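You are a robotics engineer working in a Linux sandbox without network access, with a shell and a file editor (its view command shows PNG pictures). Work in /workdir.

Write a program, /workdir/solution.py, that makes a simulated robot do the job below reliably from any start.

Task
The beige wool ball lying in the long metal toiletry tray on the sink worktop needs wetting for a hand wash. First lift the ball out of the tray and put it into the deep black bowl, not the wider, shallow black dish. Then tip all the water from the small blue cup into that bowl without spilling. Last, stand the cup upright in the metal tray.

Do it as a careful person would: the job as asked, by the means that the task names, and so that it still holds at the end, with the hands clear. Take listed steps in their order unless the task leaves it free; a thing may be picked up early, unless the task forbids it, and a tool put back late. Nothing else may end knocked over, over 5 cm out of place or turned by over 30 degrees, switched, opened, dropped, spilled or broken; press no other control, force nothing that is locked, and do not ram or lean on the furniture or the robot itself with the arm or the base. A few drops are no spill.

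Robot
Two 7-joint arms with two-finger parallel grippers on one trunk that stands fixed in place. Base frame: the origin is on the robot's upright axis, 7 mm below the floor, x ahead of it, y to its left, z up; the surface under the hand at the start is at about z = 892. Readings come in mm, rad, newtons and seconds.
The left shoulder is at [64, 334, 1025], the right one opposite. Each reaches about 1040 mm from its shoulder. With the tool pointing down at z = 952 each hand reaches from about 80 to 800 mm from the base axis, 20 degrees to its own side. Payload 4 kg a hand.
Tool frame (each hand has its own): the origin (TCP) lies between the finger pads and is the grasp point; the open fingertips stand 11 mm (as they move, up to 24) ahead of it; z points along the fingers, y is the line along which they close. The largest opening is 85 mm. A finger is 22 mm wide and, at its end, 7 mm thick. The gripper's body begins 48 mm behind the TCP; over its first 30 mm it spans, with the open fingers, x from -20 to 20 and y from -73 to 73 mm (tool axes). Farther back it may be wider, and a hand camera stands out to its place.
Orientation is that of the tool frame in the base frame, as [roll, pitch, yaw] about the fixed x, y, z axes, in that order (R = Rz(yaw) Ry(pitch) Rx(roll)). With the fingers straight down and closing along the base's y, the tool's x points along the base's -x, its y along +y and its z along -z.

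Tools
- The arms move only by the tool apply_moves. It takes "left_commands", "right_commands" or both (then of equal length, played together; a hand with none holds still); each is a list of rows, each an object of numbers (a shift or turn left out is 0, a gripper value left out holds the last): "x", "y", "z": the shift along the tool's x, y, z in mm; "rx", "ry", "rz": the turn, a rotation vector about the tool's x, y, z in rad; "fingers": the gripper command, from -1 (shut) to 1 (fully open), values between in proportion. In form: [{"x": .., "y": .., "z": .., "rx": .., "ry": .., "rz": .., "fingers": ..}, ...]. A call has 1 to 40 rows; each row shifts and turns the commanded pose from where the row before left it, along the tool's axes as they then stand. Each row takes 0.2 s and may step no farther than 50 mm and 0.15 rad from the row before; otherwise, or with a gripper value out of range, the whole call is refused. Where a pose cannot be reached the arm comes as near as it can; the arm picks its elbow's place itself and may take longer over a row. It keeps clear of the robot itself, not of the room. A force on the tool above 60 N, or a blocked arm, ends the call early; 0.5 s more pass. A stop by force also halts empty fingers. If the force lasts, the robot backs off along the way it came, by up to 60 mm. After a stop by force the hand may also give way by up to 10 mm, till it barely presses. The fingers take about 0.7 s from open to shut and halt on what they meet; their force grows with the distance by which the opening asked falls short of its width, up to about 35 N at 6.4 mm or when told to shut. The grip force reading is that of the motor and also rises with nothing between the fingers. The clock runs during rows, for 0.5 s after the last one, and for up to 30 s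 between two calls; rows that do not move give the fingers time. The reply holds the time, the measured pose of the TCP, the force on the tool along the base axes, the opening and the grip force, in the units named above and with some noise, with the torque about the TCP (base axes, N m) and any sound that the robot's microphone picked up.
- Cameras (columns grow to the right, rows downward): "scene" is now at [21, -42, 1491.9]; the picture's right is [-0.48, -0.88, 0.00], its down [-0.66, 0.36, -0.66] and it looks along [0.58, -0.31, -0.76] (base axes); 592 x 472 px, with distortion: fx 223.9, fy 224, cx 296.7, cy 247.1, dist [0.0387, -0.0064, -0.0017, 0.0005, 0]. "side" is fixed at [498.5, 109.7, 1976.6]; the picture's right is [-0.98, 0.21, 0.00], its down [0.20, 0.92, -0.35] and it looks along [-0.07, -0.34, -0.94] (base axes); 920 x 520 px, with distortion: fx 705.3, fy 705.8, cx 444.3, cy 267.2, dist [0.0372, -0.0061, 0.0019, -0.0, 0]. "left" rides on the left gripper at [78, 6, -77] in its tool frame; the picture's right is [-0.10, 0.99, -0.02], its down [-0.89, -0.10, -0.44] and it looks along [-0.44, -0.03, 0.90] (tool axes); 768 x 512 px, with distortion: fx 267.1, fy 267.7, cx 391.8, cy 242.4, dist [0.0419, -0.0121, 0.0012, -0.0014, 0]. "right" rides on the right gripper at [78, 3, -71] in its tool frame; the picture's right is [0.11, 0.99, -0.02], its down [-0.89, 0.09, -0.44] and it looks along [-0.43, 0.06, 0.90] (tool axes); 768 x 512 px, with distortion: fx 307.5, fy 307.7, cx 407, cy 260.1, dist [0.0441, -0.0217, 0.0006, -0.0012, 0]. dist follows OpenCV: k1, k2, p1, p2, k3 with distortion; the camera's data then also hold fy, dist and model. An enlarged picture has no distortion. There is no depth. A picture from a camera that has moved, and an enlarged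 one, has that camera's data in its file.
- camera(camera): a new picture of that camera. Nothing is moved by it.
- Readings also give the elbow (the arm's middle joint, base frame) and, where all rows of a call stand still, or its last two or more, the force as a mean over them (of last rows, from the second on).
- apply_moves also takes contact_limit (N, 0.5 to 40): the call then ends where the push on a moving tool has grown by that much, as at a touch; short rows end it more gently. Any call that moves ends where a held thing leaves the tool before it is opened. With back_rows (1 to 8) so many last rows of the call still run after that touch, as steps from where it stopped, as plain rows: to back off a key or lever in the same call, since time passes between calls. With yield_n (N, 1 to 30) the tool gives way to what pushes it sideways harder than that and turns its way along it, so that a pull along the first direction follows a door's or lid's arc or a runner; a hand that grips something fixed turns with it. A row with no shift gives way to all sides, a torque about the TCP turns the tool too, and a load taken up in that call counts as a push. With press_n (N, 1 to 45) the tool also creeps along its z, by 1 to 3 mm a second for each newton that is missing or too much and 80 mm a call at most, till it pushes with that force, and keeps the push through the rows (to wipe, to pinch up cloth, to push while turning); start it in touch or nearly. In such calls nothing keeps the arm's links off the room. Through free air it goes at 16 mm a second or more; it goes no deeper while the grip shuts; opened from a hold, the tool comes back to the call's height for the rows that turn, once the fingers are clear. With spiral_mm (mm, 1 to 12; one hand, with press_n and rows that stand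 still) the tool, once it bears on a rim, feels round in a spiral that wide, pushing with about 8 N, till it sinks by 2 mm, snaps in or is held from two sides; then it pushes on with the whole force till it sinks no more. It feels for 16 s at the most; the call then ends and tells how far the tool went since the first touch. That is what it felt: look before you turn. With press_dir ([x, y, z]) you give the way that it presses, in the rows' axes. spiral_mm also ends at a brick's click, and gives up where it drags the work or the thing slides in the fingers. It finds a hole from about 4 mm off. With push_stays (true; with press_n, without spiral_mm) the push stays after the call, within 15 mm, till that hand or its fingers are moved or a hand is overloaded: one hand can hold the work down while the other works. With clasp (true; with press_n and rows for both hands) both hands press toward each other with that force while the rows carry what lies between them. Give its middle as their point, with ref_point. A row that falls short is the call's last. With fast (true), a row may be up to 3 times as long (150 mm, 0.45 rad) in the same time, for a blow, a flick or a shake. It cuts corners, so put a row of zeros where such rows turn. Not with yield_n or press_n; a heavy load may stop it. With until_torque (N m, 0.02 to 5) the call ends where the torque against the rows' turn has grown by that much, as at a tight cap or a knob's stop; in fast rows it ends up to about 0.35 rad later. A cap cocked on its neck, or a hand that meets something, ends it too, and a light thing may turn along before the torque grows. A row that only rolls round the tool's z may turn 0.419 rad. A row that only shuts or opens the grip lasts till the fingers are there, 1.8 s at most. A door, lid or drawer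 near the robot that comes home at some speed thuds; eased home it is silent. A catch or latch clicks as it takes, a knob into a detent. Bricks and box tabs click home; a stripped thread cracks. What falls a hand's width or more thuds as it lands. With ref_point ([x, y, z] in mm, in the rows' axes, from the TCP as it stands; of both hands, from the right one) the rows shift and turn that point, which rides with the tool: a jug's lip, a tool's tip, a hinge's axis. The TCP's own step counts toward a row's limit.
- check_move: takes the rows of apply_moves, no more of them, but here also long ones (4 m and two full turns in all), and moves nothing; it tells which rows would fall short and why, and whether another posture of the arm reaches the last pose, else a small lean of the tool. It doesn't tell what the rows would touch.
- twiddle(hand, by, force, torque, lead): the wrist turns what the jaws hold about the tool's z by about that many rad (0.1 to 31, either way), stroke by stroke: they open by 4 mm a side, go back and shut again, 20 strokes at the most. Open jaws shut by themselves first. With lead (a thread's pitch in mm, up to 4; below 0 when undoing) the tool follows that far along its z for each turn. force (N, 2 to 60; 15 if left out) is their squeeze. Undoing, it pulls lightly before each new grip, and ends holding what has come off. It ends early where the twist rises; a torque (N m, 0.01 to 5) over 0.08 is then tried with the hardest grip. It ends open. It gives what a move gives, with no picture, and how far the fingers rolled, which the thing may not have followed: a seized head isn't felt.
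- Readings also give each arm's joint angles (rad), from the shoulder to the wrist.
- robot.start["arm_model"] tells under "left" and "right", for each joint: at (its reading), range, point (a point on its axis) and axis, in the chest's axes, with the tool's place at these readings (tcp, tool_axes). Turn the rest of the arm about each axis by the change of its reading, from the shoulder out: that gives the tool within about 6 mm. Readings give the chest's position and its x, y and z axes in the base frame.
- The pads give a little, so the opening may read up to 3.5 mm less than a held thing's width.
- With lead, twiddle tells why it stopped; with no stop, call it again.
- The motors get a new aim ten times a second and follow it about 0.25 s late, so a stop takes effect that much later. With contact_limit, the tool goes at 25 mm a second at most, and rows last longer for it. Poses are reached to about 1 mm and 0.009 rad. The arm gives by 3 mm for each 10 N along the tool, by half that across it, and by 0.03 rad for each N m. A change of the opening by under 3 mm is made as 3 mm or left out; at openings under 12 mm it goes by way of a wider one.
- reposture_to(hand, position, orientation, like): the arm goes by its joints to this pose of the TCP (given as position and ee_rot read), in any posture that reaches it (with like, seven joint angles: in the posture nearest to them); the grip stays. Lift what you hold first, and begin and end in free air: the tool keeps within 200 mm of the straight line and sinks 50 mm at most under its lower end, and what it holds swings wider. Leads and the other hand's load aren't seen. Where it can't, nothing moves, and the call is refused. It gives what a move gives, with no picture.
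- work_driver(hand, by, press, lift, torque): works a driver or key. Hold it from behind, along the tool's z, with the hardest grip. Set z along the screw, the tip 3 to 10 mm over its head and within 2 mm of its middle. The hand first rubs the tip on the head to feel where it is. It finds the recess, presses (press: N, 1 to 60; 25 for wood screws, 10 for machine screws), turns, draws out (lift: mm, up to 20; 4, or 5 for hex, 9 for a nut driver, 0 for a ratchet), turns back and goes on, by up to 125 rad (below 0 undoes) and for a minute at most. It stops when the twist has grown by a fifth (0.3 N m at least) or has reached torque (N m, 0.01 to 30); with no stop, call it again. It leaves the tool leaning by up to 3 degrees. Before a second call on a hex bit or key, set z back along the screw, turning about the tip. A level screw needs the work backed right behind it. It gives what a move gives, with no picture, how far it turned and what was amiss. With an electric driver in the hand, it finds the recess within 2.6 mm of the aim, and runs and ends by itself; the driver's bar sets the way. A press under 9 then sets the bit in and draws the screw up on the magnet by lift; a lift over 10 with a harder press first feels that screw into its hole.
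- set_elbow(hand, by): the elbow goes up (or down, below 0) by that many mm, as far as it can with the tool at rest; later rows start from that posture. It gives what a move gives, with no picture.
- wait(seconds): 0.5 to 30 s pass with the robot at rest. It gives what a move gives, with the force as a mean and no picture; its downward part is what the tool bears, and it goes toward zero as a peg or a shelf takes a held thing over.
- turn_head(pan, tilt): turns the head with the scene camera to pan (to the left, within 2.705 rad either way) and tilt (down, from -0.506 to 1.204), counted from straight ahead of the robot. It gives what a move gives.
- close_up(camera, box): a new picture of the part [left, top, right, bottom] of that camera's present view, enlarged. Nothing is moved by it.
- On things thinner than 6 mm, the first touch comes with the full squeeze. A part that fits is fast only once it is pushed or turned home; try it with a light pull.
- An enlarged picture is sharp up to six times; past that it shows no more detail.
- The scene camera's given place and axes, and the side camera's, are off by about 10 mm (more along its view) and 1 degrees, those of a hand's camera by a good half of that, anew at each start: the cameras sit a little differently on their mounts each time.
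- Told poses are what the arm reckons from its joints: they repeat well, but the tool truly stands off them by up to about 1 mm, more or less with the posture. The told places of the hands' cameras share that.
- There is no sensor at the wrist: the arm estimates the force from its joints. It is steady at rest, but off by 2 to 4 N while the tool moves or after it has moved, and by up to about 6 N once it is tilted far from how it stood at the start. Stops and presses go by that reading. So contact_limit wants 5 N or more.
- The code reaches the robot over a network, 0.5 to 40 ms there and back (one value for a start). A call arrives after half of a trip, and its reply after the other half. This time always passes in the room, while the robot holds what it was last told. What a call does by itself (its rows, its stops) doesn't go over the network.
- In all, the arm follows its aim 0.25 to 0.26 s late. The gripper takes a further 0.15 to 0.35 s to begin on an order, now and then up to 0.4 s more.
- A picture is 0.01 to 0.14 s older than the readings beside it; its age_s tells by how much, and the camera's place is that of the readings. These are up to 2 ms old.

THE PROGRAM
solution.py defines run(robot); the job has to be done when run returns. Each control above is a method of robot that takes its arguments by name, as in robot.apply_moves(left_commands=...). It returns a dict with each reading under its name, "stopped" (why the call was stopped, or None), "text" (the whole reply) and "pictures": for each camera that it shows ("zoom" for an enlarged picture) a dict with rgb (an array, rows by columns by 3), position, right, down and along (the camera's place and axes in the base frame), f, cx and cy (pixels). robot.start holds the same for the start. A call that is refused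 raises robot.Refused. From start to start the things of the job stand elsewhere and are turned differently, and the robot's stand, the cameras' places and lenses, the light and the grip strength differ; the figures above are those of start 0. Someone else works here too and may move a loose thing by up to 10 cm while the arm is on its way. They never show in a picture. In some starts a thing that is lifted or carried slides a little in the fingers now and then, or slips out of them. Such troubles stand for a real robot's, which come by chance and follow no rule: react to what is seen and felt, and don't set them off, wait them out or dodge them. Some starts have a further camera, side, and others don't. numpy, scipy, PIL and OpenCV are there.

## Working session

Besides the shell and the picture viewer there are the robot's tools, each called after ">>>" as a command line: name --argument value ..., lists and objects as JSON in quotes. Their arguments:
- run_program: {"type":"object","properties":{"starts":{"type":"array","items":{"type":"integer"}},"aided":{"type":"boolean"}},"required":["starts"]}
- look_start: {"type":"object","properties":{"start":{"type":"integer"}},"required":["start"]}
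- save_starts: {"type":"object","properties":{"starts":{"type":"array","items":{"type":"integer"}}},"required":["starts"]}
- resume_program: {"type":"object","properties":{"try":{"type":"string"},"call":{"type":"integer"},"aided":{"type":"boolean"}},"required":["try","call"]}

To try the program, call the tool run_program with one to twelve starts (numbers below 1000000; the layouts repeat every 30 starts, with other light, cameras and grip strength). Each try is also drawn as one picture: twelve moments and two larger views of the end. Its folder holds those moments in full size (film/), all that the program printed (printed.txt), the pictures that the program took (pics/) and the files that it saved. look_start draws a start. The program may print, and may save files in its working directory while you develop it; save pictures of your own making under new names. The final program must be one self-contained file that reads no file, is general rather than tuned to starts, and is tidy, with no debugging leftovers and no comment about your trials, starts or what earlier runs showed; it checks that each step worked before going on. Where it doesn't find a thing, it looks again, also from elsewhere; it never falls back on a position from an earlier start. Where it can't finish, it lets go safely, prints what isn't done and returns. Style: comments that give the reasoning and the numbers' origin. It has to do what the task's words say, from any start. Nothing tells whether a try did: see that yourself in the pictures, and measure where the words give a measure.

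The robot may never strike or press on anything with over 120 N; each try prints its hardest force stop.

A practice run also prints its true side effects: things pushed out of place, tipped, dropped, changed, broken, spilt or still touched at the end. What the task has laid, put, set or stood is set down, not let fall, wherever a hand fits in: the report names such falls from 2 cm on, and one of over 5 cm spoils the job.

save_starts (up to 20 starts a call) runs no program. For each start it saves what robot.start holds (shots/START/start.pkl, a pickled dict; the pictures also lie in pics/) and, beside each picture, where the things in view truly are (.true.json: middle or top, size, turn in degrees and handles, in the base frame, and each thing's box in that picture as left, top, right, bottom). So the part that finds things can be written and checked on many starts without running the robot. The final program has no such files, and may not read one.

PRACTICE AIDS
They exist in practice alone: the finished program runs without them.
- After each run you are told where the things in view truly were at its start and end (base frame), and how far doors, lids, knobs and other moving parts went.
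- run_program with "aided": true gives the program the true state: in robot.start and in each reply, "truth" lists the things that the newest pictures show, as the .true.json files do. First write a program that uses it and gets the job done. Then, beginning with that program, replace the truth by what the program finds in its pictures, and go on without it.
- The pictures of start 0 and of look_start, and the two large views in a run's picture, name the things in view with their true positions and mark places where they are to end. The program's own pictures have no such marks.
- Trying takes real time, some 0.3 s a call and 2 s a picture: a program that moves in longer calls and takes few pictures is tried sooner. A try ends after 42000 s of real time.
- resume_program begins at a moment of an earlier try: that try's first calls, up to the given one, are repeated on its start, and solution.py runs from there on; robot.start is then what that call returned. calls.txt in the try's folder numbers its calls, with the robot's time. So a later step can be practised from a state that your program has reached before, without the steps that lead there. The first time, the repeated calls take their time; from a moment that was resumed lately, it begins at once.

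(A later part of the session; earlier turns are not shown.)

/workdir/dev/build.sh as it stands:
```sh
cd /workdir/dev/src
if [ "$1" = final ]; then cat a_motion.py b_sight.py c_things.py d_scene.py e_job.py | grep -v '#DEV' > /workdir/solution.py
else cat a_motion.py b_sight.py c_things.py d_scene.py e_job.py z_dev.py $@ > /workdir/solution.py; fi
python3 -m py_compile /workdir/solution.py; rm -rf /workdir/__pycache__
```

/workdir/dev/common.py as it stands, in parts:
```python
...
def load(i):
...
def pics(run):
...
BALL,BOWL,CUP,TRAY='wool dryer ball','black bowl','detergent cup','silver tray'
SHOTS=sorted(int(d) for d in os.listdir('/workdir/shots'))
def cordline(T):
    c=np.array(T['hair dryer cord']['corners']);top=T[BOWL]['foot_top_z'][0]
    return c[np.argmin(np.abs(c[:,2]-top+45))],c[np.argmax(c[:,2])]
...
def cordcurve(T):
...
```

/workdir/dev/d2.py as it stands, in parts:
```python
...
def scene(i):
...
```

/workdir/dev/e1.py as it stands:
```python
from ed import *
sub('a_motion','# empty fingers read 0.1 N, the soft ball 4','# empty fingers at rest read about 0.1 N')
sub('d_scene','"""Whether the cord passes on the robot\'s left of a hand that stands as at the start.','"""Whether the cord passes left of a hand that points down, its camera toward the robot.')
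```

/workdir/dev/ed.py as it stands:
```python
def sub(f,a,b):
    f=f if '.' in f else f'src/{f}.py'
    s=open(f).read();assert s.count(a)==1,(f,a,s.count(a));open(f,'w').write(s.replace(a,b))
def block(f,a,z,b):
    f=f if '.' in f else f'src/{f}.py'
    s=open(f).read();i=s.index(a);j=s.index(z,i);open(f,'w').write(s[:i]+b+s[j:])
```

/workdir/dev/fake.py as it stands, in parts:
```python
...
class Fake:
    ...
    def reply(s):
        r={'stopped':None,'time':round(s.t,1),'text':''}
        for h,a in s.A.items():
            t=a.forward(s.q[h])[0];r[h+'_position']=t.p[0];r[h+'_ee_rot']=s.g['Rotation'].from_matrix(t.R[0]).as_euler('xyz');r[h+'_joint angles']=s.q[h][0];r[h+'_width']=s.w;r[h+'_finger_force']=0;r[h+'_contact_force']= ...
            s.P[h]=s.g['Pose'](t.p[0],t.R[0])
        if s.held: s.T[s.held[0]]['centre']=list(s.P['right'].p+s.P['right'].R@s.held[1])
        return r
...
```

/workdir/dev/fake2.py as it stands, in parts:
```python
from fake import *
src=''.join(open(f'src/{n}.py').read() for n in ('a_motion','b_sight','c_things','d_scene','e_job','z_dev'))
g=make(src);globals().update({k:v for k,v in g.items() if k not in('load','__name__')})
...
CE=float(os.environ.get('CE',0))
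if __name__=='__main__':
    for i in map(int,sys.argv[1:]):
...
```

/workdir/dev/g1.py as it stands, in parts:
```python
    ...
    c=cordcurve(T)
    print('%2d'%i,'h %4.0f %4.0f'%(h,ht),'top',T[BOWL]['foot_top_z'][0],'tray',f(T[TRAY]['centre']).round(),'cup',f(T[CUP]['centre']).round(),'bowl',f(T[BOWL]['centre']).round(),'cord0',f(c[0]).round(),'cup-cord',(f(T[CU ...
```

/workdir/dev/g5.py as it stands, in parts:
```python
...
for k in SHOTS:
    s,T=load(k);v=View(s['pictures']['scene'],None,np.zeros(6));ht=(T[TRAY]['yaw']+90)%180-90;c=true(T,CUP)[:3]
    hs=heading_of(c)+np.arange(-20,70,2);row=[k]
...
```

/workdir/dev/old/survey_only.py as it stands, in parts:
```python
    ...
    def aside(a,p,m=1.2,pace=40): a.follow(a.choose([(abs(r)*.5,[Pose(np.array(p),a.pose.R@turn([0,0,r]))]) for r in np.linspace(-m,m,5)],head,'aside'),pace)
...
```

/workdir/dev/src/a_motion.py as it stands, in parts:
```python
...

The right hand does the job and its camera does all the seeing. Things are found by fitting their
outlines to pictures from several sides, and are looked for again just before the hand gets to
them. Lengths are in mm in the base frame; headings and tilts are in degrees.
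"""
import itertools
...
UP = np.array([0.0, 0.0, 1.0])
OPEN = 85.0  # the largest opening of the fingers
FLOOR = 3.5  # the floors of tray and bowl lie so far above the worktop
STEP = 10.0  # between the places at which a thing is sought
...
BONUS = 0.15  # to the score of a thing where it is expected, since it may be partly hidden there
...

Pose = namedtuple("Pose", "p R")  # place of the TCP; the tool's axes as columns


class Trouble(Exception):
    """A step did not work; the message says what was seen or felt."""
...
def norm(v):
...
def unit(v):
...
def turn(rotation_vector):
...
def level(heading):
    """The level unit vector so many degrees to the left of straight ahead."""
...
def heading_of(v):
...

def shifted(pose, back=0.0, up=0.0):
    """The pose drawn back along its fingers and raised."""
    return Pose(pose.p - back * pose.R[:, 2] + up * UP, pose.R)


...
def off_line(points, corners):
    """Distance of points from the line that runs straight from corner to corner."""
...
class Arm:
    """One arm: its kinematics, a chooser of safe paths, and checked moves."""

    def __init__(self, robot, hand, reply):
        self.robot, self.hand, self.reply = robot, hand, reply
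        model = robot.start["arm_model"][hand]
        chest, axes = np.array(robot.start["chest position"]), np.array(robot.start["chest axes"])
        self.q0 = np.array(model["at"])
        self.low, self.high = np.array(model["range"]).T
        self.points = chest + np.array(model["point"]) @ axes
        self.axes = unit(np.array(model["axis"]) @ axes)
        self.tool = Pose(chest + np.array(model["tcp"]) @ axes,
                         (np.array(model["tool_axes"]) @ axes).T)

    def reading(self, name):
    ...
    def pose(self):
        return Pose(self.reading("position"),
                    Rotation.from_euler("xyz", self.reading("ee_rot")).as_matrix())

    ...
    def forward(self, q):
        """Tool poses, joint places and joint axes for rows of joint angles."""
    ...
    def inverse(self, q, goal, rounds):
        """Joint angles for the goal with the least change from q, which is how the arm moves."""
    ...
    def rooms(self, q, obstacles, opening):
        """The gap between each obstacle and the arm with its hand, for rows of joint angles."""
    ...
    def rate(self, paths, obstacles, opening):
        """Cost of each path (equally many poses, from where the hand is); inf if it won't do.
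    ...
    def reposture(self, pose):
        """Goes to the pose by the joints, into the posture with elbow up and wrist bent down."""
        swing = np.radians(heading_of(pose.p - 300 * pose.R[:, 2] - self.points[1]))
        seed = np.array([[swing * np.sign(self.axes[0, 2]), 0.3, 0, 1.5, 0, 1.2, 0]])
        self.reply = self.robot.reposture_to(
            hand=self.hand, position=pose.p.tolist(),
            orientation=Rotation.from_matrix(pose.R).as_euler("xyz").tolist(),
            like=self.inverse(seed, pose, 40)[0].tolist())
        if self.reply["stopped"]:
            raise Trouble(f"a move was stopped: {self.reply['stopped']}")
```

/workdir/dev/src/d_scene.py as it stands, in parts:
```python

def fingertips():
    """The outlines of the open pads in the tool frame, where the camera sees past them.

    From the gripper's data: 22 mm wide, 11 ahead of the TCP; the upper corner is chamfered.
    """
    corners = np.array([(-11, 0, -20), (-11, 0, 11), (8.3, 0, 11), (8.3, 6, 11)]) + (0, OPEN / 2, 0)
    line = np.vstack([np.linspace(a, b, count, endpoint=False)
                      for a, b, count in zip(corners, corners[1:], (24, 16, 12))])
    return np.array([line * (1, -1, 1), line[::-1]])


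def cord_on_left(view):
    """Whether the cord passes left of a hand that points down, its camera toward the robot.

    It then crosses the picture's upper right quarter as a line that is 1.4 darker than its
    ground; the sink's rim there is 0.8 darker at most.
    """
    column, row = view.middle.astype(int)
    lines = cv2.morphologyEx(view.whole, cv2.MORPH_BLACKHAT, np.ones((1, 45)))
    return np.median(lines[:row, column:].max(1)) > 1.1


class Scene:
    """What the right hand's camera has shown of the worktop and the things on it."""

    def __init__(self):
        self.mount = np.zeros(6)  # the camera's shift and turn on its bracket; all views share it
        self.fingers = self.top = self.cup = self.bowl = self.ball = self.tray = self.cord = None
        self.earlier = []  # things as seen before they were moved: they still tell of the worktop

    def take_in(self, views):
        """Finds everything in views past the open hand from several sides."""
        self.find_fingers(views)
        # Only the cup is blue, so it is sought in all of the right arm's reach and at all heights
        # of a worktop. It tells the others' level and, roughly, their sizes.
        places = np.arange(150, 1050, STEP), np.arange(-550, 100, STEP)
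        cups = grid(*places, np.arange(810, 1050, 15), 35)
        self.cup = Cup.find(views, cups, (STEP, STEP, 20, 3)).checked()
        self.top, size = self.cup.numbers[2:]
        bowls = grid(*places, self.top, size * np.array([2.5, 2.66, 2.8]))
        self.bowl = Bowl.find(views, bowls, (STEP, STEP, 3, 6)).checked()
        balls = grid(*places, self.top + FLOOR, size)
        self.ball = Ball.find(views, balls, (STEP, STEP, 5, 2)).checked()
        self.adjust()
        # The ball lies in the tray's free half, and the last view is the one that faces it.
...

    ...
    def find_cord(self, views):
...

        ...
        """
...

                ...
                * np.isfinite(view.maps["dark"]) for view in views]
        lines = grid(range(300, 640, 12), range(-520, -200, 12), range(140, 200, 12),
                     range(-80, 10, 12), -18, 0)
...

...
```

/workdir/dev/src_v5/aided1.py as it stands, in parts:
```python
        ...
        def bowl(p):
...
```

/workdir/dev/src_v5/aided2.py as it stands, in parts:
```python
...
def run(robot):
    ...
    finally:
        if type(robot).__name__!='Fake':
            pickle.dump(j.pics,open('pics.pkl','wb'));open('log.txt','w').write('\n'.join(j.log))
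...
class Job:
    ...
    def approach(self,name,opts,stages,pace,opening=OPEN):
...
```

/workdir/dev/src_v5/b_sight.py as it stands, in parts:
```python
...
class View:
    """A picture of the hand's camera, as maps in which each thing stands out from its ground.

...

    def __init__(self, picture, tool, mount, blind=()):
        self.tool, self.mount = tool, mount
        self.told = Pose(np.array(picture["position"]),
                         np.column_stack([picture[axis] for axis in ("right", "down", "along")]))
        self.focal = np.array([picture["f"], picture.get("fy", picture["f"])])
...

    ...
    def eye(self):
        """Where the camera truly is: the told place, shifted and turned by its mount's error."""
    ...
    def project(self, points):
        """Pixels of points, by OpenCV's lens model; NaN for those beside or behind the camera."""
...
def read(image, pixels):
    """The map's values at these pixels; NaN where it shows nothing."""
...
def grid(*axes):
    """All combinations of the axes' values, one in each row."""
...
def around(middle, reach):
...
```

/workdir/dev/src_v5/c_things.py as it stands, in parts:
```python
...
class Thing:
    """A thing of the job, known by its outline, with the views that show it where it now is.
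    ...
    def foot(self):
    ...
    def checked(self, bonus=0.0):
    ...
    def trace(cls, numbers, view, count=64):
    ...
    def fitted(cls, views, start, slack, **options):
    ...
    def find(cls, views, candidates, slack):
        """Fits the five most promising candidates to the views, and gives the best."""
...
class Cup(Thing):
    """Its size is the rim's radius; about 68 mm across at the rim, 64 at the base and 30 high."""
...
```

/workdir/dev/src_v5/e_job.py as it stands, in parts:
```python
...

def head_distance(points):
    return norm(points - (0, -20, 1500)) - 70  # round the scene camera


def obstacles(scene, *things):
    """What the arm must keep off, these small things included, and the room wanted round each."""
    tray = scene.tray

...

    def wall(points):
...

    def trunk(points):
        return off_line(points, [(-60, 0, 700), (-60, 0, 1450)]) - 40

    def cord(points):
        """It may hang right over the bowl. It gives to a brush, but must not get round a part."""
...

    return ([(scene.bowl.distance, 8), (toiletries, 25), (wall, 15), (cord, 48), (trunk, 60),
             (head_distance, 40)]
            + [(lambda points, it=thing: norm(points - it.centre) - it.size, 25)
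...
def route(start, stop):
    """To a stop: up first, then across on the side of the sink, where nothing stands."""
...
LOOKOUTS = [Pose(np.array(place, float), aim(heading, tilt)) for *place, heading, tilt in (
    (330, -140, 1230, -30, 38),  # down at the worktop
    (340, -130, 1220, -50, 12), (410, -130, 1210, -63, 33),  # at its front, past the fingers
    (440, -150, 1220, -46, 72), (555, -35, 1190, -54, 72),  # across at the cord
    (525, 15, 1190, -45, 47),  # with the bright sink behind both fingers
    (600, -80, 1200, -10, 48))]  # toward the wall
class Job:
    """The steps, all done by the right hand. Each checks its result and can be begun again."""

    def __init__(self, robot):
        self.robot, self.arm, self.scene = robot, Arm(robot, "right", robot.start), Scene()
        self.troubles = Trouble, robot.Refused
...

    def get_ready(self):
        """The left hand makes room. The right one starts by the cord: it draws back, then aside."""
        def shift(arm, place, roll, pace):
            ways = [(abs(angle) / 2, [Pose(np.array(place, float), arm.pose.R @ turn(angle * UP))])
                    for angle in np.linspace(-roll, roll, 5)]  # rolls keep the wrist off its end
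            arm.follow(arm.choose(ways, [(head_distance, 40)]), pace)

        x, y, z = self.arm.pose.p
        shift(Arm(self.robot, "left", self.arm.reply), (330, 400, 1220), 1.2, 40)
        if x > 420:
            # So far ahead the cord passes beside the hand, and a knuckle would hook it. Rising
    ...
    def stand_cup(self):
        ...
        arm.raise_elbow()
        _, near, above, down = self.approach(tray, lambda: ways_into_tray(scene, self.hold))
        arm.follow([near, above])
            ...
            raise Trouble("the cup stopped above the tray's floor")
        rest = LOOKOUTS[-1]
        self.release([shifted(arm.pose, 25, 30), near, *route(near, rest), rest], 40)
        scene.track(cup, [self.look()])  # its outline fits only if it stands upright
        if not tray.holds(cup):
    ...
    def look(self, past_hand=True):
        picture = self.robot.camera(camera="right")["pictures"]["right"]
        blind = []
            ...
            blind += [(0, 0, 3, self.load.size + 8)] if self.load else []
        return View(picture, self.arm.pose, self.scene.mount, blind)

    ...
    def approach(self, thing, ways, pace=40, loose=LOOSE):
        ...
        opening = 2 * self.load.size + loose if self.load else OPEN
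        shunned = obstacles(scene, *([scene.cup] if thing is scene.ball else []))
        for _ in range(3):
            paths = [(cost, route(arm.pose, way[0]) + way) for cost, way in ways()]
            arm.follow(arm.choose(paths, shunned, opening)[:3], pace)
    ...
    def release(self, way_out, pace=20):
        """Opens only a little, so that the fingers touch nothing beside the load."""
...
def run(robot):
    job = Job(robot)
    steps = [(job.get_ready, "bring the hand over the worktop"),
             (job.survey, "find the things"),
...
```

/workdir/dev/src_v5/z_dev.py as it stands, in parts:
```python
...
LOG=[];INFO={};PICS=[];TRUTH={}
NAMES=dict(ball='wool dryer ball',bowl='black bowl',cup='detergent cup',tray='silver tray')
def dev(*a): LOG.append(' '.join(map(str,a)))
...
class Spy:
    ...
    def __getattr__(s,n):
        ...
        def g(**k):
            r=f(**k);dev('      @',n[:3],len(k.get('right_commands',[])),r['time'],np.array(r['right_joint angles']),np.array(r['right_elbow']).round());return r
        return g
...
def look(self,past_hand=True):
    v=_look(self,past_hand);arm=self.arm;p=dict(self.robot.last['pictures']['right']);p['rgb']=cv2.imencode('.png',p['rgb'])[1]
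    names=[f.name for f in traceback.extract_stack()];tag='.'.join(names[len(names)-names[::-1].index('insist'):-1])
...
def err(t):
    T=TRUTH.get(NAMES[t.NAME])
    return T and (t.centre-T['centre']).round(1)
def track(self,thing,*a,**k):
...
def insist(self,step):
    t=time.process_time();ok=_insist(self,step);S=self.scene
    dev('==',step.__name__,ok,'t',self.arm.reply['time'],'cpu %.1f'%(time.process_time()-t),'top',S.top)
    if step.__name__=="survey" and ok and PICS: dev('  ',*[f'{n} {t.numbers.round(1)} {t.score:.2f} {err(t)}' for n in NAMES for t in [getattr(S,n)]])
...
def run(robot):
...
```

```bash
cd /workdir/dev; grep -h '^cord' ../runs/061_start*/log.txt; python3 - <<'E'
from common import *
print(cordcurve(load(28)[1]).round())
from ed import *
sub('a_motion','''The right hand does the job and its camera does all the seeing. Things are found by fitting their
outlines to pictures from several sides, and are looked for again just before the hand gets to
them. Lengths are in mm in the base frame; headings and tilts are in degrees.
''','''The head's camera shows where the worktop is. The hand on that side does the job, and its camera
does the rest of the seeing. Things are found by fitting their outlines to pictures from several
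sides, and are looked for again just before the hand gets to them. Lengths are in mm in the work
frame (x about toward the wall, y to the left, z as in the base frame); angles are in degrees.
''')
sub('a_motion','''Pose = namedtuple("Pose", "p R")  # place of the TCP; the tool's axes as columns
''','''Pose = namedtuple("Pose", "p R")  # a place, such as the TCP's, and the axes there as columns
SQUARE = Pose(np.zeros(3), np.eye(3))  # the robot's stand when the base frame is the work frame
''')
sub('a_motion','''def shifted(pose,''','''def placed(stand, place, axes):
    """A pose that is told in the base frame, as it lies in the work frame."""
    return Pose(stand.p + stand.R @ place, stand.R @ axes)


def shifted(pose,''')
sub('a_motion','''    def __init__(self, robot, hand, reply):
        self.robot, self.hand, self.reply = robot, hand, reply
        model = robot.start["arm_model"][hand]
        chest, axes = np.array(robot.start["chest position"]), np.array(robot.start["chest axes"])
''','''    def __init__(self, robot, hand, stand):
        self.robot, self.hand, self.stand, self.reply = robot, hand, stand, robot.start
        model = self.reply["arm_model"][hand]
        chest = placed(stand, self.reply["chest position"], np.transpose(self.reply["chest axes"]))
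''')
sub('a_motion','''        self.points = chest + np.array(model["point"]) @ axes
        self.axes = unit(np.array(model["axis"]) @ axes)
        self.tool = Pose(chest + np.array(model["tcp"]) @ axes,
                         (np.array(model["tool_axes"]) @ axes).T)
''','''        self.points = chest.p + model["point"] @ chest.R.T
        self.axes = unit(model["axis"] @ chest.R.T)
        self.tool = placed(chest, model["tcp"], np.transpose(model["tool_axes"]))
''')
sub('a_motion','''def placed(stand, place, axes):
    """A pose that is told in the base frame, as it lies in the work frame."""
    return Pose(stand.p + stand.R @ place, stand.R @ axes)''','''def placed(frame, place, axes):
    """A pose that is told in another frame, such as the base's, as it lies in the work frame."""
    return Pose(frame.p + frame.R @ place, frame.R @ axes)''')
sub('a_motion','''        return Pose(self.reading("position"),
                    Rotation.from_euler("xyz", self.reading("ee_rot")).as_matrix())''','''        return placed(self.stand, self.reading("position"),
                      Rotation.from_euler("xyz", self.reading("ee_rot")).as_matrix())''')
block('a_motion','''        swing = np.radians(heading_of(pose.p - 300''','''        if self.reply["stopped"]:
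            raise Trouble(f"a move was stopped: {self.reply''','''        base, wrist = self.stand, pose.p - 300 * pose.R[:, 2]
        swing = np.radians(heading_of((wrist - self.points[1]) @ base.R))
        seed = np.array([[swing * np.sign(self.axes[0, 2]), 0.3, 0, 1.5, 0, 1.2, 0]])
        self.reply = self.robot.reposture_to(
            hand=self.hand, position=((pose.p - base.p) @ base.R).tolist(),
            orientation=Rotation.from_matrix(base.R.T @ pose.R).as_euler("xyz").tolist(),
            like=self.inverse(seed, pose, 40)[0].tolist())
''')
sub('b_sight','''    """A picture of the hand's camera, as maps''','''    """A picture, as maps''')
sub('b_sight','''    def __init__(self, picture, tool, mount, blind=()):
        self.tool, self.mount = tool, mount
        self.told = Pose(np.array(picture["position"]),
                         np.column_stack([picture[axis] for axis in ("right", "down", "along")]))''','''    def __init__(self, picture, tool=None, mount=np.zeros(6), blind=(), stand=SQUARE):
        self.tool, self.mount = tool, mount
        self.told = placed(stand, picture["position"],
                           np.column_stack([picture[axis] for axis in ("right", "down", "along")]))''')
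sub('d_scene','''def fingertips():''','''# ---------------------------------------------------------------- the scene

def find_stand(view):
    """From a view of the head's camera: the hand for the job, and the base in the work frame."""
    # Seen from here the washer's panel and the laundry basket are bluish too, but they are bright.
    blue, dark = view.maps["blue"], view.maps["dark"]
    view.maps["blue"] = np.minimum(blue, dark - np.percentile(dark, 25))
    places = grid(around(450, 450), around(0, 900), range(840, 1030, 45))
    places = places[norm(places[:, :2]) < 900]  # within the arms' reach
    cups = np.c_[places, places[:, 2] / 27]  # the cup is in scale with the worktop's height
    cup = Cup.find([view], cups, (STEP, STEP, 20, 0)).checked(-BONUS).foot

    def squareness(heading):
        """In a plan of the worktop, its edges and the sink's add up if they run along the axes."""
        line = np.arange(-250, 500, 4)
        points = cup + grid(line, line) @ level(heading + np.array([0, 90]))
        plan = read(view.whole, view.project(points)).reshape(len(line), -1)
        steps = np.clip([np.diff(plan), np.diff(plan.T)], -0.15, 0.15)
        return norm(np.nansum(steps, 1)).prod()

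    # The robot stands before the sink, so it sees the cup to the right of straight to the wall.
    heading = max(heading_of(cup) + np.arange(-20, 70, 2), key=squareness)
    hand = "left" if cup[1] > 0 else "right"
    dev("stand", cup.round(), heading, Cup.last[0])  #DEV
    if abs(heading) < 15 and abs(cup[1] - CUP_SIDE) < 160:  # the lookouts allow for that much
        return hand, SQUARE
    axes = turn(-np.radians(heading) * UP)
    shoulder = axes @ (SHOULDER * (1, SIDES[hand], 1))
    return hand, Pose(np.array([SHOULDER[0] - shoulder[0], CUP_SIDE - axes[1] @ cup, 0]), axes)


def fingertips():''')
sub('a_motion','''OPEN = 85.0 ''','''SIDES = {"left": 1, "right": -1}
SHOULDER = np.array([64, 334, 1025])  # the left one; the working one has this x in the work frame
CUP_SIDE = -210  # y of the middle of the worktop's part right of the sink, where the cup stands
OPEN = 85.0 ''')
sub('d_scene','''    """What the right hand's camera has shown of the worktop and the things on it."""

    def __init__(self):
''','''    """What the hand's camera has shown of the worktop and the things on it."""

    def __init__(self):
''')
sub('d_scene',"so it is sought in all of the right arm's reach and at all heights\n        # of a worktop.","so it is sought everywhere right of the sink and at all heights\n        # of a worktop.")
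sub('d_scene','range(300, 640, 12), range(-520, -200, 12)','range(300, 680, 12), range(-520, -160, 12)')
sub('e_job','''def head_distance(points):
    return norm(points - (0, -20, 1500)) - 70  # round the scene camera


def obstacles(scene, *things):
    """What the arm must keep off, these small things included, and the room wanted round each."""''','''def own_body(stand):
    """The robot's trunk and head as obstacles, with the room wanted round each."""
    column = stand.p + np.array([(-60, 0, 700), (-60, 0, 1450)]) @ stand.R.T
    return [(lambda points: off_line(points, column) - 40, 60),
            (lambda points: norm(points - stand.p - 1500 * UP) - 80, 40)]


def obstacles(scene, *things):
    """What else the arm must keep off, these small things included, with the room wanted."""''')
sub('e_job','''    def trunk(points):
        return off_line(points, [(-60, 0, 700), (-60, 0, 1450)]) - 40

''','')
sub('e_job','''(cord, 48), (trunk, 60),
             (head_distance, 40)]''','''(cord, 48)]''')
sub('e_job','''all done by the right hand. Each''','''all done by one hand. Each''')
sub('e_job','''robot, Arm(robot, "right", robot.start), Scene()''','''robot, None, Scene()''')
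sub('e_job','''    def get_ready(self):
        """The left hand makes room. The right one starts by the cord: it draws back, then aside."""
''','''    def find_worktop(self):
        """The head starts turned toward the work; the next attempts look to both sides of that."""
        if self.attempt:
            pan, tilt = self.robot.start["head pan, tilt"]
            self.robot.turn_head(pan=pan + 0.2 * self.attempt * (-1) ** self.attempt, tilt=tilt)
        view = View(self.robot.camera(camera="scene")["pictures"]["scene"])
        self.arm = Arm(self.robot, *find_stand(view))

    def get_ready(self):
        """The idle hand makes room. The other may start by the cord: it draws back, then aside."""
''')
sub('e_job','''arm.choose(ways, [(head_distance, 40)]), pace)

        x, y, z = self.arm.pose.p
        shift(Arm(self.robot, "left", self.arm.reply), (330, 400, 1220), 1.2, 40)
''','''arm.choose(ways, own_body(stand)), pace)

        (x, y, z), stand = self.arm.pose.p, self.arm.stand
        shift(self.idle, stand.p + stand.R @ (330, 400 * SIDES[self.idle.hand], 1220), 1.2, 40)
''')
sub('e_job','''        self.arm = Arm(self.robot, *find_stand(view))
''','''        hands, stand = find_stand(view)
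        self.arm, self.idle = (Arm(self.robot, hand, stand) for hand in hands)
''')
sub('e_job','''self.robot, self.arm, self.scene = robot, None, Scene()
''','''self.robot, self.scene = robot, Scene()
        self.arm = self.idle = None  # the arm that works and the other one
''')
sub('d_scene','''    hand = "left" if cup[1] > 0 else "right"
''','''    hands = ("left", "right") if cup[1] > 0 else ("right", "left")
''')
sub('d_scene','return hand, SQUARE','return hands, SQUARE')
sub('d_scene','SIDES[hand], 1))\n    return hand,','SIDES[hands[0]], 1))\n    return hands,')
sub('d_scene','''"""From a view of the head's camera: the hand for the job, and the base in the work frame."""''','''"""From the head's view: the working and the idle hand, and the base in the work frame."""''')
sub('e_job','''        shunned = obstacles(scene, *([scene.cup] if thing is scene.ball else []))
''','''        shunned = obstacles(scene, *([scene.cup] if thing is scene.ball else []))
        shunned += own_body(arm.stand)
''')
sub('e_job','''self.robot.camera(camera="right")["pictures"]["right"]''','''self.robot.camera(camera=self.arm.hand)["pictures"][self.arm.hand]''')
sub('e_job','self.scene.mount, blind)','self.scene.mount, blind, self.arm.stand)')
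sub('e_job','''        _, near, above, down = self.approach(tray''','''        stop, near, above, down = self.approach(tray''')
sub('e_job','''        rest = LOOKOUTS[-1]
        self.release([shifted(arm.pose, 25, 30), near, *route(near, rest), rest], 40)
''','''        self.release([shifted(arm.pose, 25, 30), near, stop, LOOKOUTS[-1]], 40)
''')
sub('e_job','''    steps = [(job.get_ready,''','''    steps = [(job.find_worktop, "find the worktop"),
             (job.get_ready,''')
sub('z_dev',"""r=f(**k);dev('      @',n[:3],len(k.get('right_commands',[])),r['time'],np.array(r['right_joint angles']),np.array(r['right_elbow']).round());return r""","""r=f(**k);h=k.get('hand') or ('left' if 'left_commands' in k else 'right');dev('      @',n[:3],h[0],len(k.get(h+'_commands',[])),r['time'],np.array(r[h+'_joint angles']),np.array(r[h+'_elbow']).round());return r""")
sub('z_dev',"['pictures']['right'])","['pictures'][arm.hand])")
sub('z_dev',"(t.centre-T['centre'])","(t.centre-placed(INFO['stand'],T['centre'],np.eye(3)).p)")
sub('z_dev',"S=self.scene\n","S=self.scene;INFO['stand']=self.arm and self.arm.stand\n")
E
grep -n "head pan" -r /workdir/start0/*.txt | head -2
cat > fake5.py <<'E'
"""offline planner with work frame; args: start[:heading,dx,dy] moves the whole room"""
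import sys,copy,time
from common import *
g={};exec(compile(''.join(open(f'src/{n}.py').read() for n in ('a_motion','b_sight','c_things','d_scene','e_job','z_dev')),'sol','exec'),g);globals().update({k:v for k,v in g.items() if k not in('load','__name__')})
A=Arm
class Fake:
    class Refused(Exception):pass
    def __init__(s,i):
        st,T=load(i);s.start=st
        s.hands,s.stand=find_stand(View(st['pictures']['scene']));S=s.stand
        if 'hair dryer cord' not in T: T['hair dryer cord']=json.load(open('cord27.json'))
        for t in T.values():
            for k in ('centre','corners'):
                if k in t: t[k]=(S.p+np.array(t[k])@S.R.T).tolist()
            if 'yaw' in t: t['yaw']+=heading_of(S.R[:,0])
        s.T=T;s.A={h:A(s,h,S) for h in s.hands};s.q={h:np.array([st[h+'_joint angles']]) for h in s.A};s.P={h:s.A[h].pose for h in s.A};s.w=85.;s.t=0;s.held=None;s.trace=[]
    def reply(s):
        r={'stopped':None,'time':round(s.t,1),'text':''};S=s.stand
        for h,a in s.A.items():
            t=a.forward(s.q[h])[0];r[h+'_position']=(t.p[0]-S.p)@S.R;r[h+'_ee_rot']=Rotation.from_matrix(S.R.T@t.R[0]).as_euler('xyz');r[h+'_joint angles']=s.q[h][0];r[h+'_width']=s.w;r[h+'_finger_force']=10*bool(s.held);r[h+'_contact_force']=[0,0,0]
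            s.P[h]=Pose(t.p[0],t.R[0])
        P=s.P[s.hands[0]]
        if s.held: s.T[s.held[0]]['centre']=list(P.p+P.R@s.held[1])
        return r
    def apply_moves(s,left_commands=None,right_commands=None,**k):
        h,rows=('left',left_commands) if left_commands else ('right',right_commands);P=s.P[h];qs=[]
        for r in rows:
            P=Pose(P.p+P.R@[r.get(a,0) for a in 'xyz'],P.R@turn([r.get('r'+a,0) for a in 'xyz']))
            s.q[h]=s.A[h].inverse(s.q[h],P,3);s.t+=.2;qs.append(s.q[h][0])
            if 'fingers' in r:
                s.w=(r['fingers']+1)*42.5;s.held=None
                for n in (BALL,CUP):
                    rel=P.R.T@(s.T[n]['centre']-P.p)
                    if norm(rel)<20 and s.w<s.T[n]['size'][1]:
                        s.held=(n,rel)
                        if n==CUP:s.w=s.T[n]['size'][1]
        s.t+=.5
        if h==s.hands[0]:
            st=[f.name for f in traceback.extract_stack()];s.trace.append(('.'.join(st[len(st)-st[::-1].index('insist'):][:2]),np.array(qs)))
        return s.reply()
    def reposture_to(s,hand,position,orientation,like): s.q[hand]=np.array([like]);return s.reply()
    def set_elbow(s,hand,by):
        a=s.A[hand];q=s.q[hand]
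        for k in range(8):
            c=a.inverse(q+np.array([[0,0,d,0,0,0,0] for d in (0,-.15,.15)]),s.P[hand],5);i=a.forward(c)[1][:,3,2].argmax();q=c[[i]]
            if i==0:break
        s.q[hand]=q;return s.reply()
    def camera(s,camera): return s.start
def true(T,n):
    t=T[n];c=t['centre'];s=t['size'];z=t['foot_top_z'][0]
    if n==BALL: return np.array([c[0],c[1],T[BOWL]['foot_top_z'][0]+3.5,s[0]/2])
    if n==TRAY: return np.array([c[0],c[1],z,s[1],(t['yaw']+90)%180])
    return np.array([c[0],c[1],z,np.mean(s[:2])/2])
def take_in(s,v):
    for c in (Cup,Bowl,Ball,Tray): setattr(s,c.NAME,c(true(R.T,NAMES[c.NAME]),[]))
    s.top=s.bowl.foot[2];s.cord=cordcurve(R.T)
def track(s,t,v,reach=0): t.numbers=true(R.T,NAMES[t.NAME])
def check_hold(s):
    if s.load is s.scene.cup: s.looks_of_cup.append(len(s.looks_of_cup));s.load.numbers[:3]=0
Scene.seek=lambda s,t,v,reach=0:t;Scene.take_in=take_in;Scene.track=track;Scene.adjust=lambda s:0;Job.look=lambda *a,**k:None;Job.check_hold=check_hold;g['cord_on_left']=lambda v:0
_fit=Thing.fitted.__func__;_ch=Thing.checked
Thing.fitted=classmethod(lambda c,v,n,*a,**k:_fit(c,v,n,*a,**k) if v[0] else c(n,[]));Thing.checked=lambda s,b=0:_ch(s,b) if s.views else s
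_f=A.follow
def follow(s,path,pace=40,touch=None):
    if touch==6: _f(s,[shifted(path[0],up=15)],pace);return True
    return _f(s,path,pace,touch)
A.follow=follow
_c=A.choose
def choose(s,options,obs,opening=85):
    p=_c(s,options,obs,opening)
    if len(obs)>2 and len(p) in (5,6,29):
        s.rate([p],obs+[(lambda q:off_line(q,cordcurve(R.T)),1)],opening);r=s.debug[0][:,0]
        OUT.append(f"h{heading_of(p[2].R[:,2]):4.0f} n{LOG[-1].split()[3].split('/')[0]:>3} b{r[0]:3.0f} c{r[-1]:3.0f} p{s.debug[1][0]:.2f}"+(str(INFO[tuple(p[4].p)]) if len(p)>20 else ''))
    return p
A.choose=choose
if __name__=='__main__':
    for i in map(int,sys.argv[1:]):
        R=Fake(i);LOG.clear();OUT=[];g['print']=lambda *a:a[0].startswith('All') or OUT.append(a[0]);run(R);a=R.A[R.hands[0]]
        def c(tag):
            q=[q for t,q in R.trace if t.startswith(tag)]
            return '%s c%.0f p%.2f'%(tag[:3],a.rooms(np.vstack(q),[(lambda q:off_line(q,cordcurve(R.T)),1)],80).min(),np.minimum(np.vstack(q)-a.low,a.high-np.vstack(q)).min()) if q else ''
        print('%3d'%i,R.hands[0][0],int(R.stand is not SQUARE),' | '.join(OUT+[c('survey'),c('stand_cup.release')]))
E
python3 - <<'E'
from common import *
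import glob
for k in SHOTS:
    if k%30==27 and 'hair dryer cord' in load(k)[1]: print(k);json.dump(load(k)[1]['hair dryer cord'],open('cord27.json','w'))
E
ls cord27.json; (python3 fake5.py 27 57 28 0 > o1.txt 2>&1 &  python3 fake5.py 17 3 8 12 > o2.txt 2>&1; wait); cat o1.txt o2.txt
```

```text
cord [ 573 -224  171  -31   -9    0] 40.512917
cord [ 579 -226  173  -31  -17    0] 40.64539
cord [ 571 -222  172  -31   -9    0] 39.487312
[[ 387. -197.  858.]
 [ 488. -211.  958.]
 [ 580. -226. 1058.]
 [ 662. -241. 1158.]
 [ 734. -256. 1258.]
 [ 798. -271. 1358.]]
Traceback (most recent call last):
  File "/workdir/dev/fake5.py", line 78, in <module>
    R=Fake(i);LOG.clear();OUT=[];g['print']=lambda *a:a[0].startswith('All') or OUT.append(a[0]);run(R);a=R.A[R.hands[0]]
  File "/workdir/dev/fake5.py", line 11, in __init__
    if 'hair dryer cord' not in T: T['hair dryer cord']=json.load(open('cord27.json'))
                                                                  ~~~~^^^^^^^^^^^^^^^
FileNotFoundError: [Errno 2] No such file or directory: 'cord27.json'
 17 r 0 h -30 n 60 b102 c143 p0.78 | h -90 n189 b 11 c113 p0.39 | h -90 n  8 b 35 c 78 p0.26 | h -30 n 72 b 11 c 79 p0.26[-14.  36.  30.] | h -35 n  9 b 46 c136 p0.29 | sur c143 p0.06 | sta c143 p0.92
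  3 r 0 h -20 n 32 b183 c145 p0.53 | h -90 n129 b  6 c 21 p0.40 | h -60 n  9 b 48 c 52 p0.26 | h -75 n 55 b  8 c 14 p0.38[-4. 33. 20.] | h -25 n 10 b 68 c103 p0.37 | sur c185 p0.05 | sta c149 p0.82
  8 r 0 h -10 n 23 b 84 c100 p0.49 | h -60 n116 b 14 c131 p0.26 | h -40 n  8 b 49 c105 p0.23 | h -15 n 48 b  9 c108 p0.38[-19.  28.  34.] | h -15 n  8 b 43 c109 p0.57 | sur c115 p0.05 | sta c109 p0.74
 12 r 0 h -20 n 48 b173 c123 p0.91 | h-105 n165 b  6 c 16 p0.32 | h -50 n  8 b 49 c 63 p0.23 | h -75 n 63 b  8 c 10 p0.30[-7. 33. 27.] | h -35 n  9 b 68 c106 p0.36 | sur c126 p0.06 | sta c117 p0.79grep: /workdir/start0/*.txt: No such file or directory
ls: cannot access 'cord27.json': No such file or directory
```

```bash
cd /workdir/dev; bash build.sh; echo built
```

```text
built
```

>>> run_program --starts '[27,57,28]' --aided true

```text
start 27: the program ran to its end; ended at 134 s after 70 calls; force stops 0; side effects: none; picture: runs/062_start27/film.png
truly, at the start (base frame, mm): wool dryer ball middle [810.0, 762.0, 1038.0], turned 157.0 degrees; black bowl middle [588.0, 491.0, 1043.0], turned -137.0 degrees; detergent cup middle [462.0, 378.0, 1013.0], turned 21.0 degrees; silver tray middle [861.0, 694.0, 1006.0], turned -137.0 degrees
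truly, at the end (base frame, mm): wool dryer ball middle [606.0, 471.0, 1039.0], turned 73.0 degrees; black bowl middle [588.0, 491.0, 1043.0], turned -137.0 degrees; detergent cup middle [807.0, 749.0, 1017.0], turned 76.0 degrees; silver tray middle [861.0, 694.0, 1006.0], turned -137.0 degrees; hair dryer stand middle [804.0, 520.0, 1305.0], turned -137.0 degrees; hair oil bottle middle [877.0, 665.0, 1074.0], turned -67.0 degrees; hair dryer cord middle [540.0, 269.0, 1023.0]; hair drawer middle [567.0, 395.0, 855.0], slid to 0.0 (shut 0.0, open 404.0); hand cream tube middle [932.0, 628.0, 1095.0], turned -82.0 degrees; faucet spout middle [502.0, 1025.0, 1107.0], turned to 0.0 degrees (shut -40.0, open 40.0)
truly, parts that move: hair drawer slides from 0 (shut) to 404 (open) mm: 0 at the start, 0 to 0 on the way, 0 at the end; faucet spout turns from -40 (shut) to 40 (open) degrees: 0 at the start, 0 to 0 on the way, 0 at the end; cold tap turns from 0 (shut) to 120 (open) degrees: 0 at the start, 0 to 0 on the way, 0 at the end; hot tap turns from 0 (shut) to 120 (open) degrees: 0 at the start, 0 to 0 on the way, 0 at the end
All steps are done.

start 57: the program ran to its end; ended at 134 s after 70 calls; force stops 0; side effects: none; picture: runs/062_start57/film.png
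truly, at the start (base frame, mm): wool dryer ball middle [810.0, 762.0, 1038.0], turned 157.0 degrees; black bowl middle [588.0, 491.0, 1043.0], turned -137.0 degrees; detergent cup middle [462.0, 378.0, 1013.0], turned 21.0 degrees; silver tray middle [861.0, 694.0, 1006.0], turned -137.0 degrees
truly, at the end (base frame, mm): wool dryer ball middle [598.0, 489.0, 1039.0], turned 74.0 degrees; black bowl middle [588.0, 491.0, 1043.0], turned -137.0 degrees; detergent cup middle [809.0, 752.0, 1017.0], turned 71.0 degrees; silver tray middle [861.0, 694.0, 1006.0], turned -137.0 degrees; hair dryer stand middle [804.0, 520.0, 1305.0], turned -137.0 degrees; hair oil bottle middle [877.0, 665.0, 1074.0], turned -67.0 degrees; hair dryer cord middle [540.0, 269.0, 1023.0]; hair drawer middle [567.0, 395.0, 855.0], slid to 0.0 (shut 0.0, open 404.0); hand cream tube middle [932.0, 628.0, 1095.0], turned -82.0 degrees; faucet spout middle [502.0, 1025.0, 1107.0], turned to 0.0 degrees (shut -40.0, open 40.0); cold tap middle [591.0, 1025.0, 1042.0], turned to 0.0 degrees (shut 0.0, open 120.0)
truly, parts that move: hair drawer slides from 0 (shut) to 404 (open) mm: 0 at the start, 0 to 0 on the way, 0 at the end; faucet spout turns from -40 (shut) to 40 (open) degrees: 0 at the start, 0 to 0 on the way, 0 at the end; cold tap turns from 0 (shut) to 120 (open) degrees: 0 at the start, 0 to 0 on the way, 0 at the end; hot tap turns from 0 (shut) to 120 (open) degrees: 0 at the start, 0 to 0 on the way, 0 at the end
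All steps are done.

start 28: the program ran to its end; ended at 133 s after 70 calls; force stops 0; side effects: something was spilt; picture: runs/062_start28/film.png
truly, at the start (base frame, mm): wool dryer ball middle [938.0, -33.0, 894.0], turned 23.0 degrees; black bowl middle [659.0, -93.0, 898.0], turned -177.0 degrees; detergent cup middle [510.0, -78.0, 873.0], turned 105.0 degrees; silver tray middle [954.0, -115.0, 867.0], turned -177.0 degrees; hair dryer cord middle [505.0, -214.0, 882.0]
truly, at the end (base frame, mm): wool dryer ball middle [676.0, -122.0, 895.0], turned -22.0 degrees; black bowl middle [659.0, -93.0, 898.0], turned -177.0 degrees; detergent cup middle [951.0, -47.0, 877.0], turned 170.0 degrees; silver tray middle [954.0, -115.0, 867.0], turned -177.0 degrees; hair dryer switch middle [795.0, -193.0, 1414.0], slid to 0.0 (shut 0.0, open 22.0); hair dryer middle [830.0, -182.0, 1409.0], turned 166.0 degrees; hair dryer stand middle [819.0, -192.0, 1125.0], turned -177.0 degrees; hair dryer cord middle [505.0, -214.0, 882.0]; hair oil bottle middle [948.0, -143.0, 935.0], turned -107.0 degrees
truly, parts that move: hair dryer switch slides from 0 (shut) to 22 (open) mm: 0 at the start, 0 to 0 on the way, 0 at the end; cold tap turns from 0 (shut) to 120 (open) degrees: 0 at the start, 0 to 0 on the way, 0 at the end; faucet spout turns from -40 (shut) to 40 (open) degrees: 0 at the start, 0 to 0 on the way, 0 at the end; hair drawer slides from 0 (shut) to 349 (open) mm: 0 at the start, 0 to 0 on the way, 0 at the end; hot tap turns from 0 (shut) to 120 (open) degrees: 0 at the start, 0 to 0 on the way, 0 at the end; washing machine power button slides from 0 (shut) to 4 (open) mm: -0 at the start, -0 to -0 on the way,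 -0 at the end
All steps are done.
```

View /workdir/runs/062_start27/film.png

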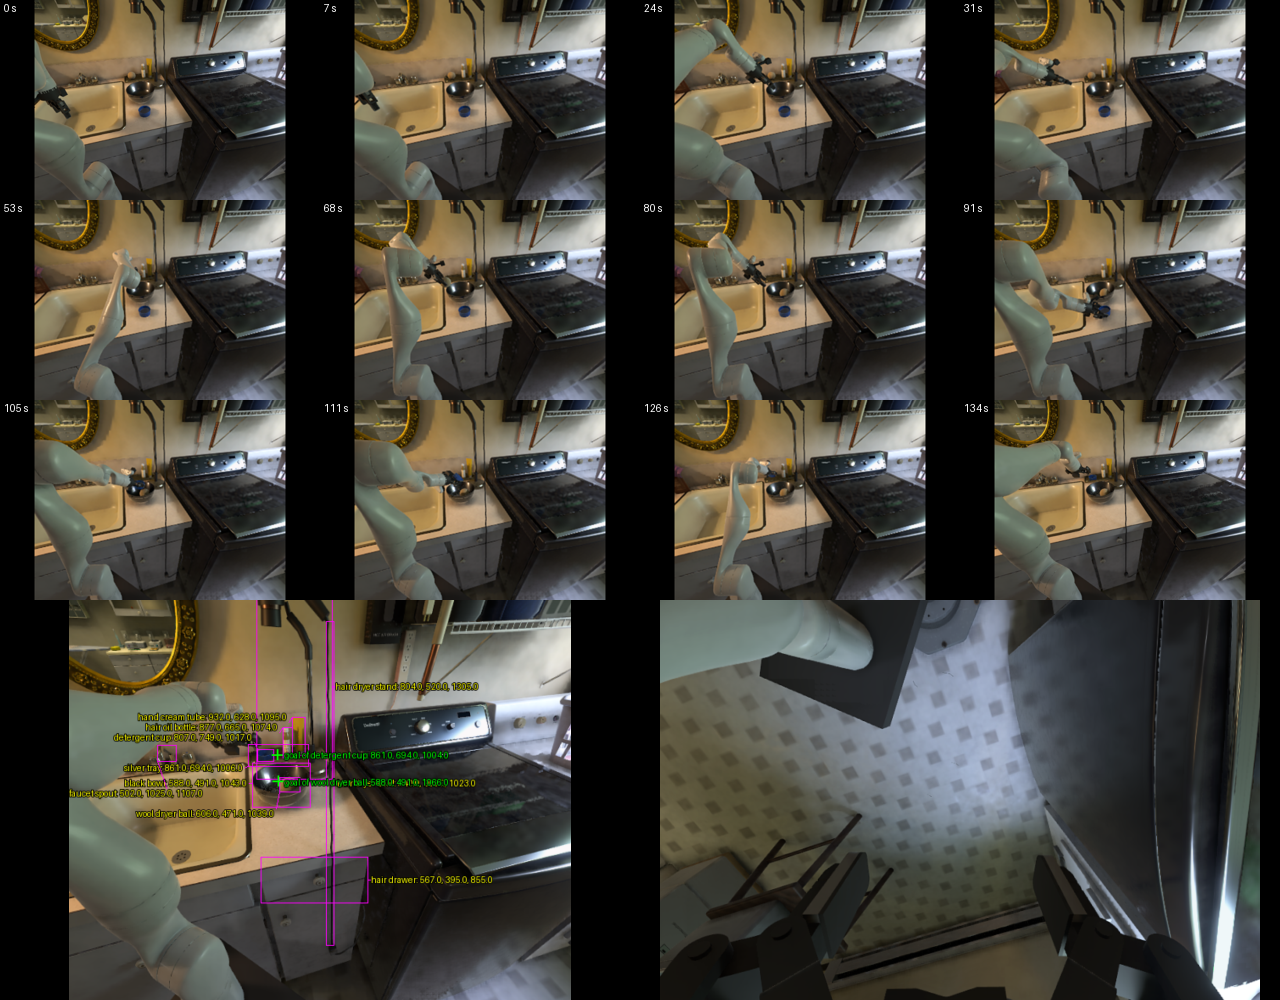

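```bash
cd /workdir/dev; cp -r src src_v6; grep -v '@' ../runs/062_start27/log.txt | grep -E 'stand |fingers|cord|plan|==|drop|ball \[' | cut -c1-230; tail -4 ../runs/062_start28/calls.txt; python3 - <<'E'
from common import *
P=pickle.load(open('../runs/062_start27/pics.pkl','rb'));json.dump(P[-1][2]['hair dryer cord'],open('cord27.json','w'))
E
python3 fake5.py 27 57 87 117
```

```text
stand [490. 384. 980.] 42.07754032876834 [0.98 0.98 0.92 0.98 0.96]
== find_worktop True t 0.0 cpu 1.1 top None
  plan: #4 of 1/5 cost 4.8 head -3 tilt 0 room [260. 367.] play 0.07 miss 0.0 travel 0.9
  plan: #2 of 5/5 cost 0.1 head 48 tilt 0 room [259. 218.] play 0.23 miss 0.0 travel 0.4
  plan: #3 of 3/5 cost 1.1 head 48 tilt 0 room [229. 178.] play 0.19 miss 0.0 travel 1.3
== get_ready True t 17.4 cpu 0.1 top None
fingers [0.77 0.49] [-3.  -4.5  0. ]
cord [ 417 -322  151  -11  -19    0] 18.026897
== survey True t 33.2 cpu 12.6 top 992.7071913983882
   ball [ 905.4 -143.9  996.2   37.6] 0.69 [ 0.9 -0.1 -5.4] bowl [ 557.5 -195.5  992.7  102.2] 0.73 [-0.7  0.7 -3.3] cup [ 388.8 -196.1  992.7   38. ] 0.93 [-0.1 -0.4 -3.4] tray [ 896.2 -230.6  992.7  310.3   90. ] 0.74 [-0.6 -2.1
  plan: #67 of 38/96 cost 0.6 head -10 tilt 45 room [ 96.  30.  40. 169. 143. 234. 173.] play 0.68 miss 0.0 travel 2.6
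  plan: #0 of 1/1 cost 0.1 head -10 tilt 45 room [104.  29.  41. 170. 144. 266. 413.] play 0.68 miss 0.0 travel 0.4
  plan: #102 of 203/288 cost 0.9 head -90 tilt 36 room [ 15.  37.  90. 147. 265. 350.] play 0.27 miss 0.0 travel 2.6
  plan: #30 of 29/36 cost 0.5 head -90 tilt 36 room [ 15.  84. 341. 147. 265. 350.] play 0.27 miss 0.0 travel 0.6
== move_ball True t 78.7 cpu 3.0 top 992.402661114599
  plan: #3 of 5/12 cost 0.4 head -80 tilt 55 room [ 18. 165. 341. 130. 258. 209.] play 0.27 miss 0.0 travel 1.8
  plan: #0 of 1/1 cost 0.1 head -80 tilt 55 room [ 17. 267. 517. 130. 257. 208.] play 0.27 miss 0.0 travel 0.7
  plan: #48 of 72/84 cost -0.1 head -45 tilt 55 room [  8.  73. 304. 118. 197. 158.] play 0.36 miss 0.0 travel 7.5
  plan: #0 of 12/12 cost -0.4 head -45 tilt 46 room [ 11.  73. 301. 156. 196. 158.] play 0.38 miss 0.0 travel 6.1
   drop inside beside [-19.  29.  34.]
== pour True t 119.2 cpu 3.3 top 993.3695150585553
  plan: #2 of 9/13 cost 0.4 head -30 tilt 55 room [ 46.  39.  42. 211. 197. 161.] play 0.39 miss 0.0 travel 2.0
  plan: #0 of 1/1 cost 0.2 head -30 tilt 55 room [ 68.  39.  42. 263. 264. 307.] play 0.89 miss 0.0 travel 1.2
== stand_cup True t 134.2 cpu 1.1 top 993.3695150585553
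67 128.0 s camera
68 129.4 s apply_moves
69 133.3 s apply_moves
70 133.3 s camera
 27 l 1 h -10 n 38 b 94 c152 p0.68 | h -75 n174 b 15 c138 p0.43 | h -80 n  5 b 19 c111 p0.28 | h -30 n 72 b 11 c104 p0.28[-19.  30.  37.] | h -20 n  8 b 43 c162 p0.29 | sur c148 p0.29 | sta c216 p0.79
 57 l 1 h -10 n 38 b 94 c153 p0.68 | h -90 n174 b 15 c132 p0.21 | h -90 n  4 b  8 c117 p0.40 | h -45 n 83 b  4 c111 p0.39[-20.  29.  35.] | h -35 n  9 b 51 c201 p0.40 | sur c155 p0.30 | sta c226 p0.85
 87 l 1 h -10 n 38 b 94 c152 p0.68 | h -75 n174 b 15 c138 p0.43 | h -80 n  5 b 19 c111 p0.28 | h -30 n 72 b 11 c104 p0.28[-19.  30.  37.] | h -20 n  8 b 43 c162 p0.29 | sur c149 p0.29 | sta c217 p0.79
117 l 1 h -10 n 39 b 94 c194 p0.67 | h -90 n203 b 15 c133 p0.39 | h -90 n  4 b  9 c116 p0.39 | h -45 n 84 b  5 c110 p0.37[-20.  29.  35.] | h -35 n  8 b 49 c198 p0.39 | sur c147 p0.29 | sta c221 p0.85
```

```bash
cd /workdir/dev; tail -18 ../runs/062_start28/calls.txt | tr '\n' ';'; printf 'def run(robot):\n    pass\n' > ../solution.py
```

```text
53 98.9 s camera;54 102.2 s apply_moves;55 102.2 s camera;56 104.3 s apply_moves;57 110.6 s apply_moves;58 111.7 s apply_moves;59 118.4 s apply_moves;60 118.5 s camera;61 119.7 s set_elbow;62 122.3 s apply_moves;63 122.3 s camera;64 122.4 s camera;65 125.1 s apply_moves;66 128.0 s apply_moves;67 128.0 s camera;68 129.4 s apply_moves;69 133.3 s apply_moves;70 133.3 s camera;
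```

>>> resume_program --try "062_start28" --call 60

```text
start 28: the program ran to its end; ended at 118 s after 0 calls; force stops 0; side effects: detergent cup is still touched; picture: runs/063_start28/film.png
truly, at the start (base frame, mm): wool dryer ball middle [938.0, -33.0, 894.0], turned 23.0 degrees; black bowl middle [659.0, -93.0, 898.0], turned -177.0 degrees; detergent cup middle [510.0, -78.0, 873.0], turned 105.0 degrees; silver tray middle [954.0, -115.0, 867.0], turned -177.0 degrees; hair dryer cord middle [505.0, -214.0, 882.0]
truly, at the end (base frame, mm): wool dryer ball middle [676.0, -122.0, 895.0], turned -22.0 degrees; black bowl middle [659.0, -93.0, 898.0], turned -177.0 degrees; detergent cup middle [521.0, -55.0, 987.0], turned 160.0 degrees; silver tray middle [954.0, -115.0, 867.0], turned -177.0 degrees; hair dryer cord middle [505.0, -214.0, 882.0]; hair drawer middle [593.0, -145.0, 736.0], slid to 0.0 (shut 0.0, open 349.0); hair dryer stand middle [819.0, -192.0, 1125.0], turned -177.0 degrees; hair oil bottle middle [948.0, -143.0, 935.0], turned -107.0 degrees
truly, parts that move: hair dryer switch slides from 0 (shut) to 22 (open) mm: 0 at the start, 0 to 0 on the way, 0 at the end; cold tap turns from 0 (shut) to 120 (open) degrees: 0 at the start, 0 to 0 on the way, 0 at the end; faucet spout turns from -40 (shut) to 40 (open) degrees: 0 at the start, 0 to 0 on the way, 0 at the end; hair drawer slides from 0 (shut) to 349 (open) mm: 0 at the start, 0 to 0 on the way, 0 at the end; hot tap turns from 0 (shut) to 120 (open) degrees: 0 at the start, 0 to 0 on the way, 0 at the end; washing machine power button slides from 0 (shut) to 4 (open) mm: -0 at the start, -0 to -0 on the way, -0 at the end
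```

```bash
cd /workdir/dev; cat > ../solution.py <<'E'
def run(robot):
    for k in range(3):
        robot.close_up(camera='right',box=[200,80,520,320])
        robot.wait(seconds=2.5)
    robot.close_up(camera='right',box=[200,80,520,320])
E
```

```text
(no output)
```

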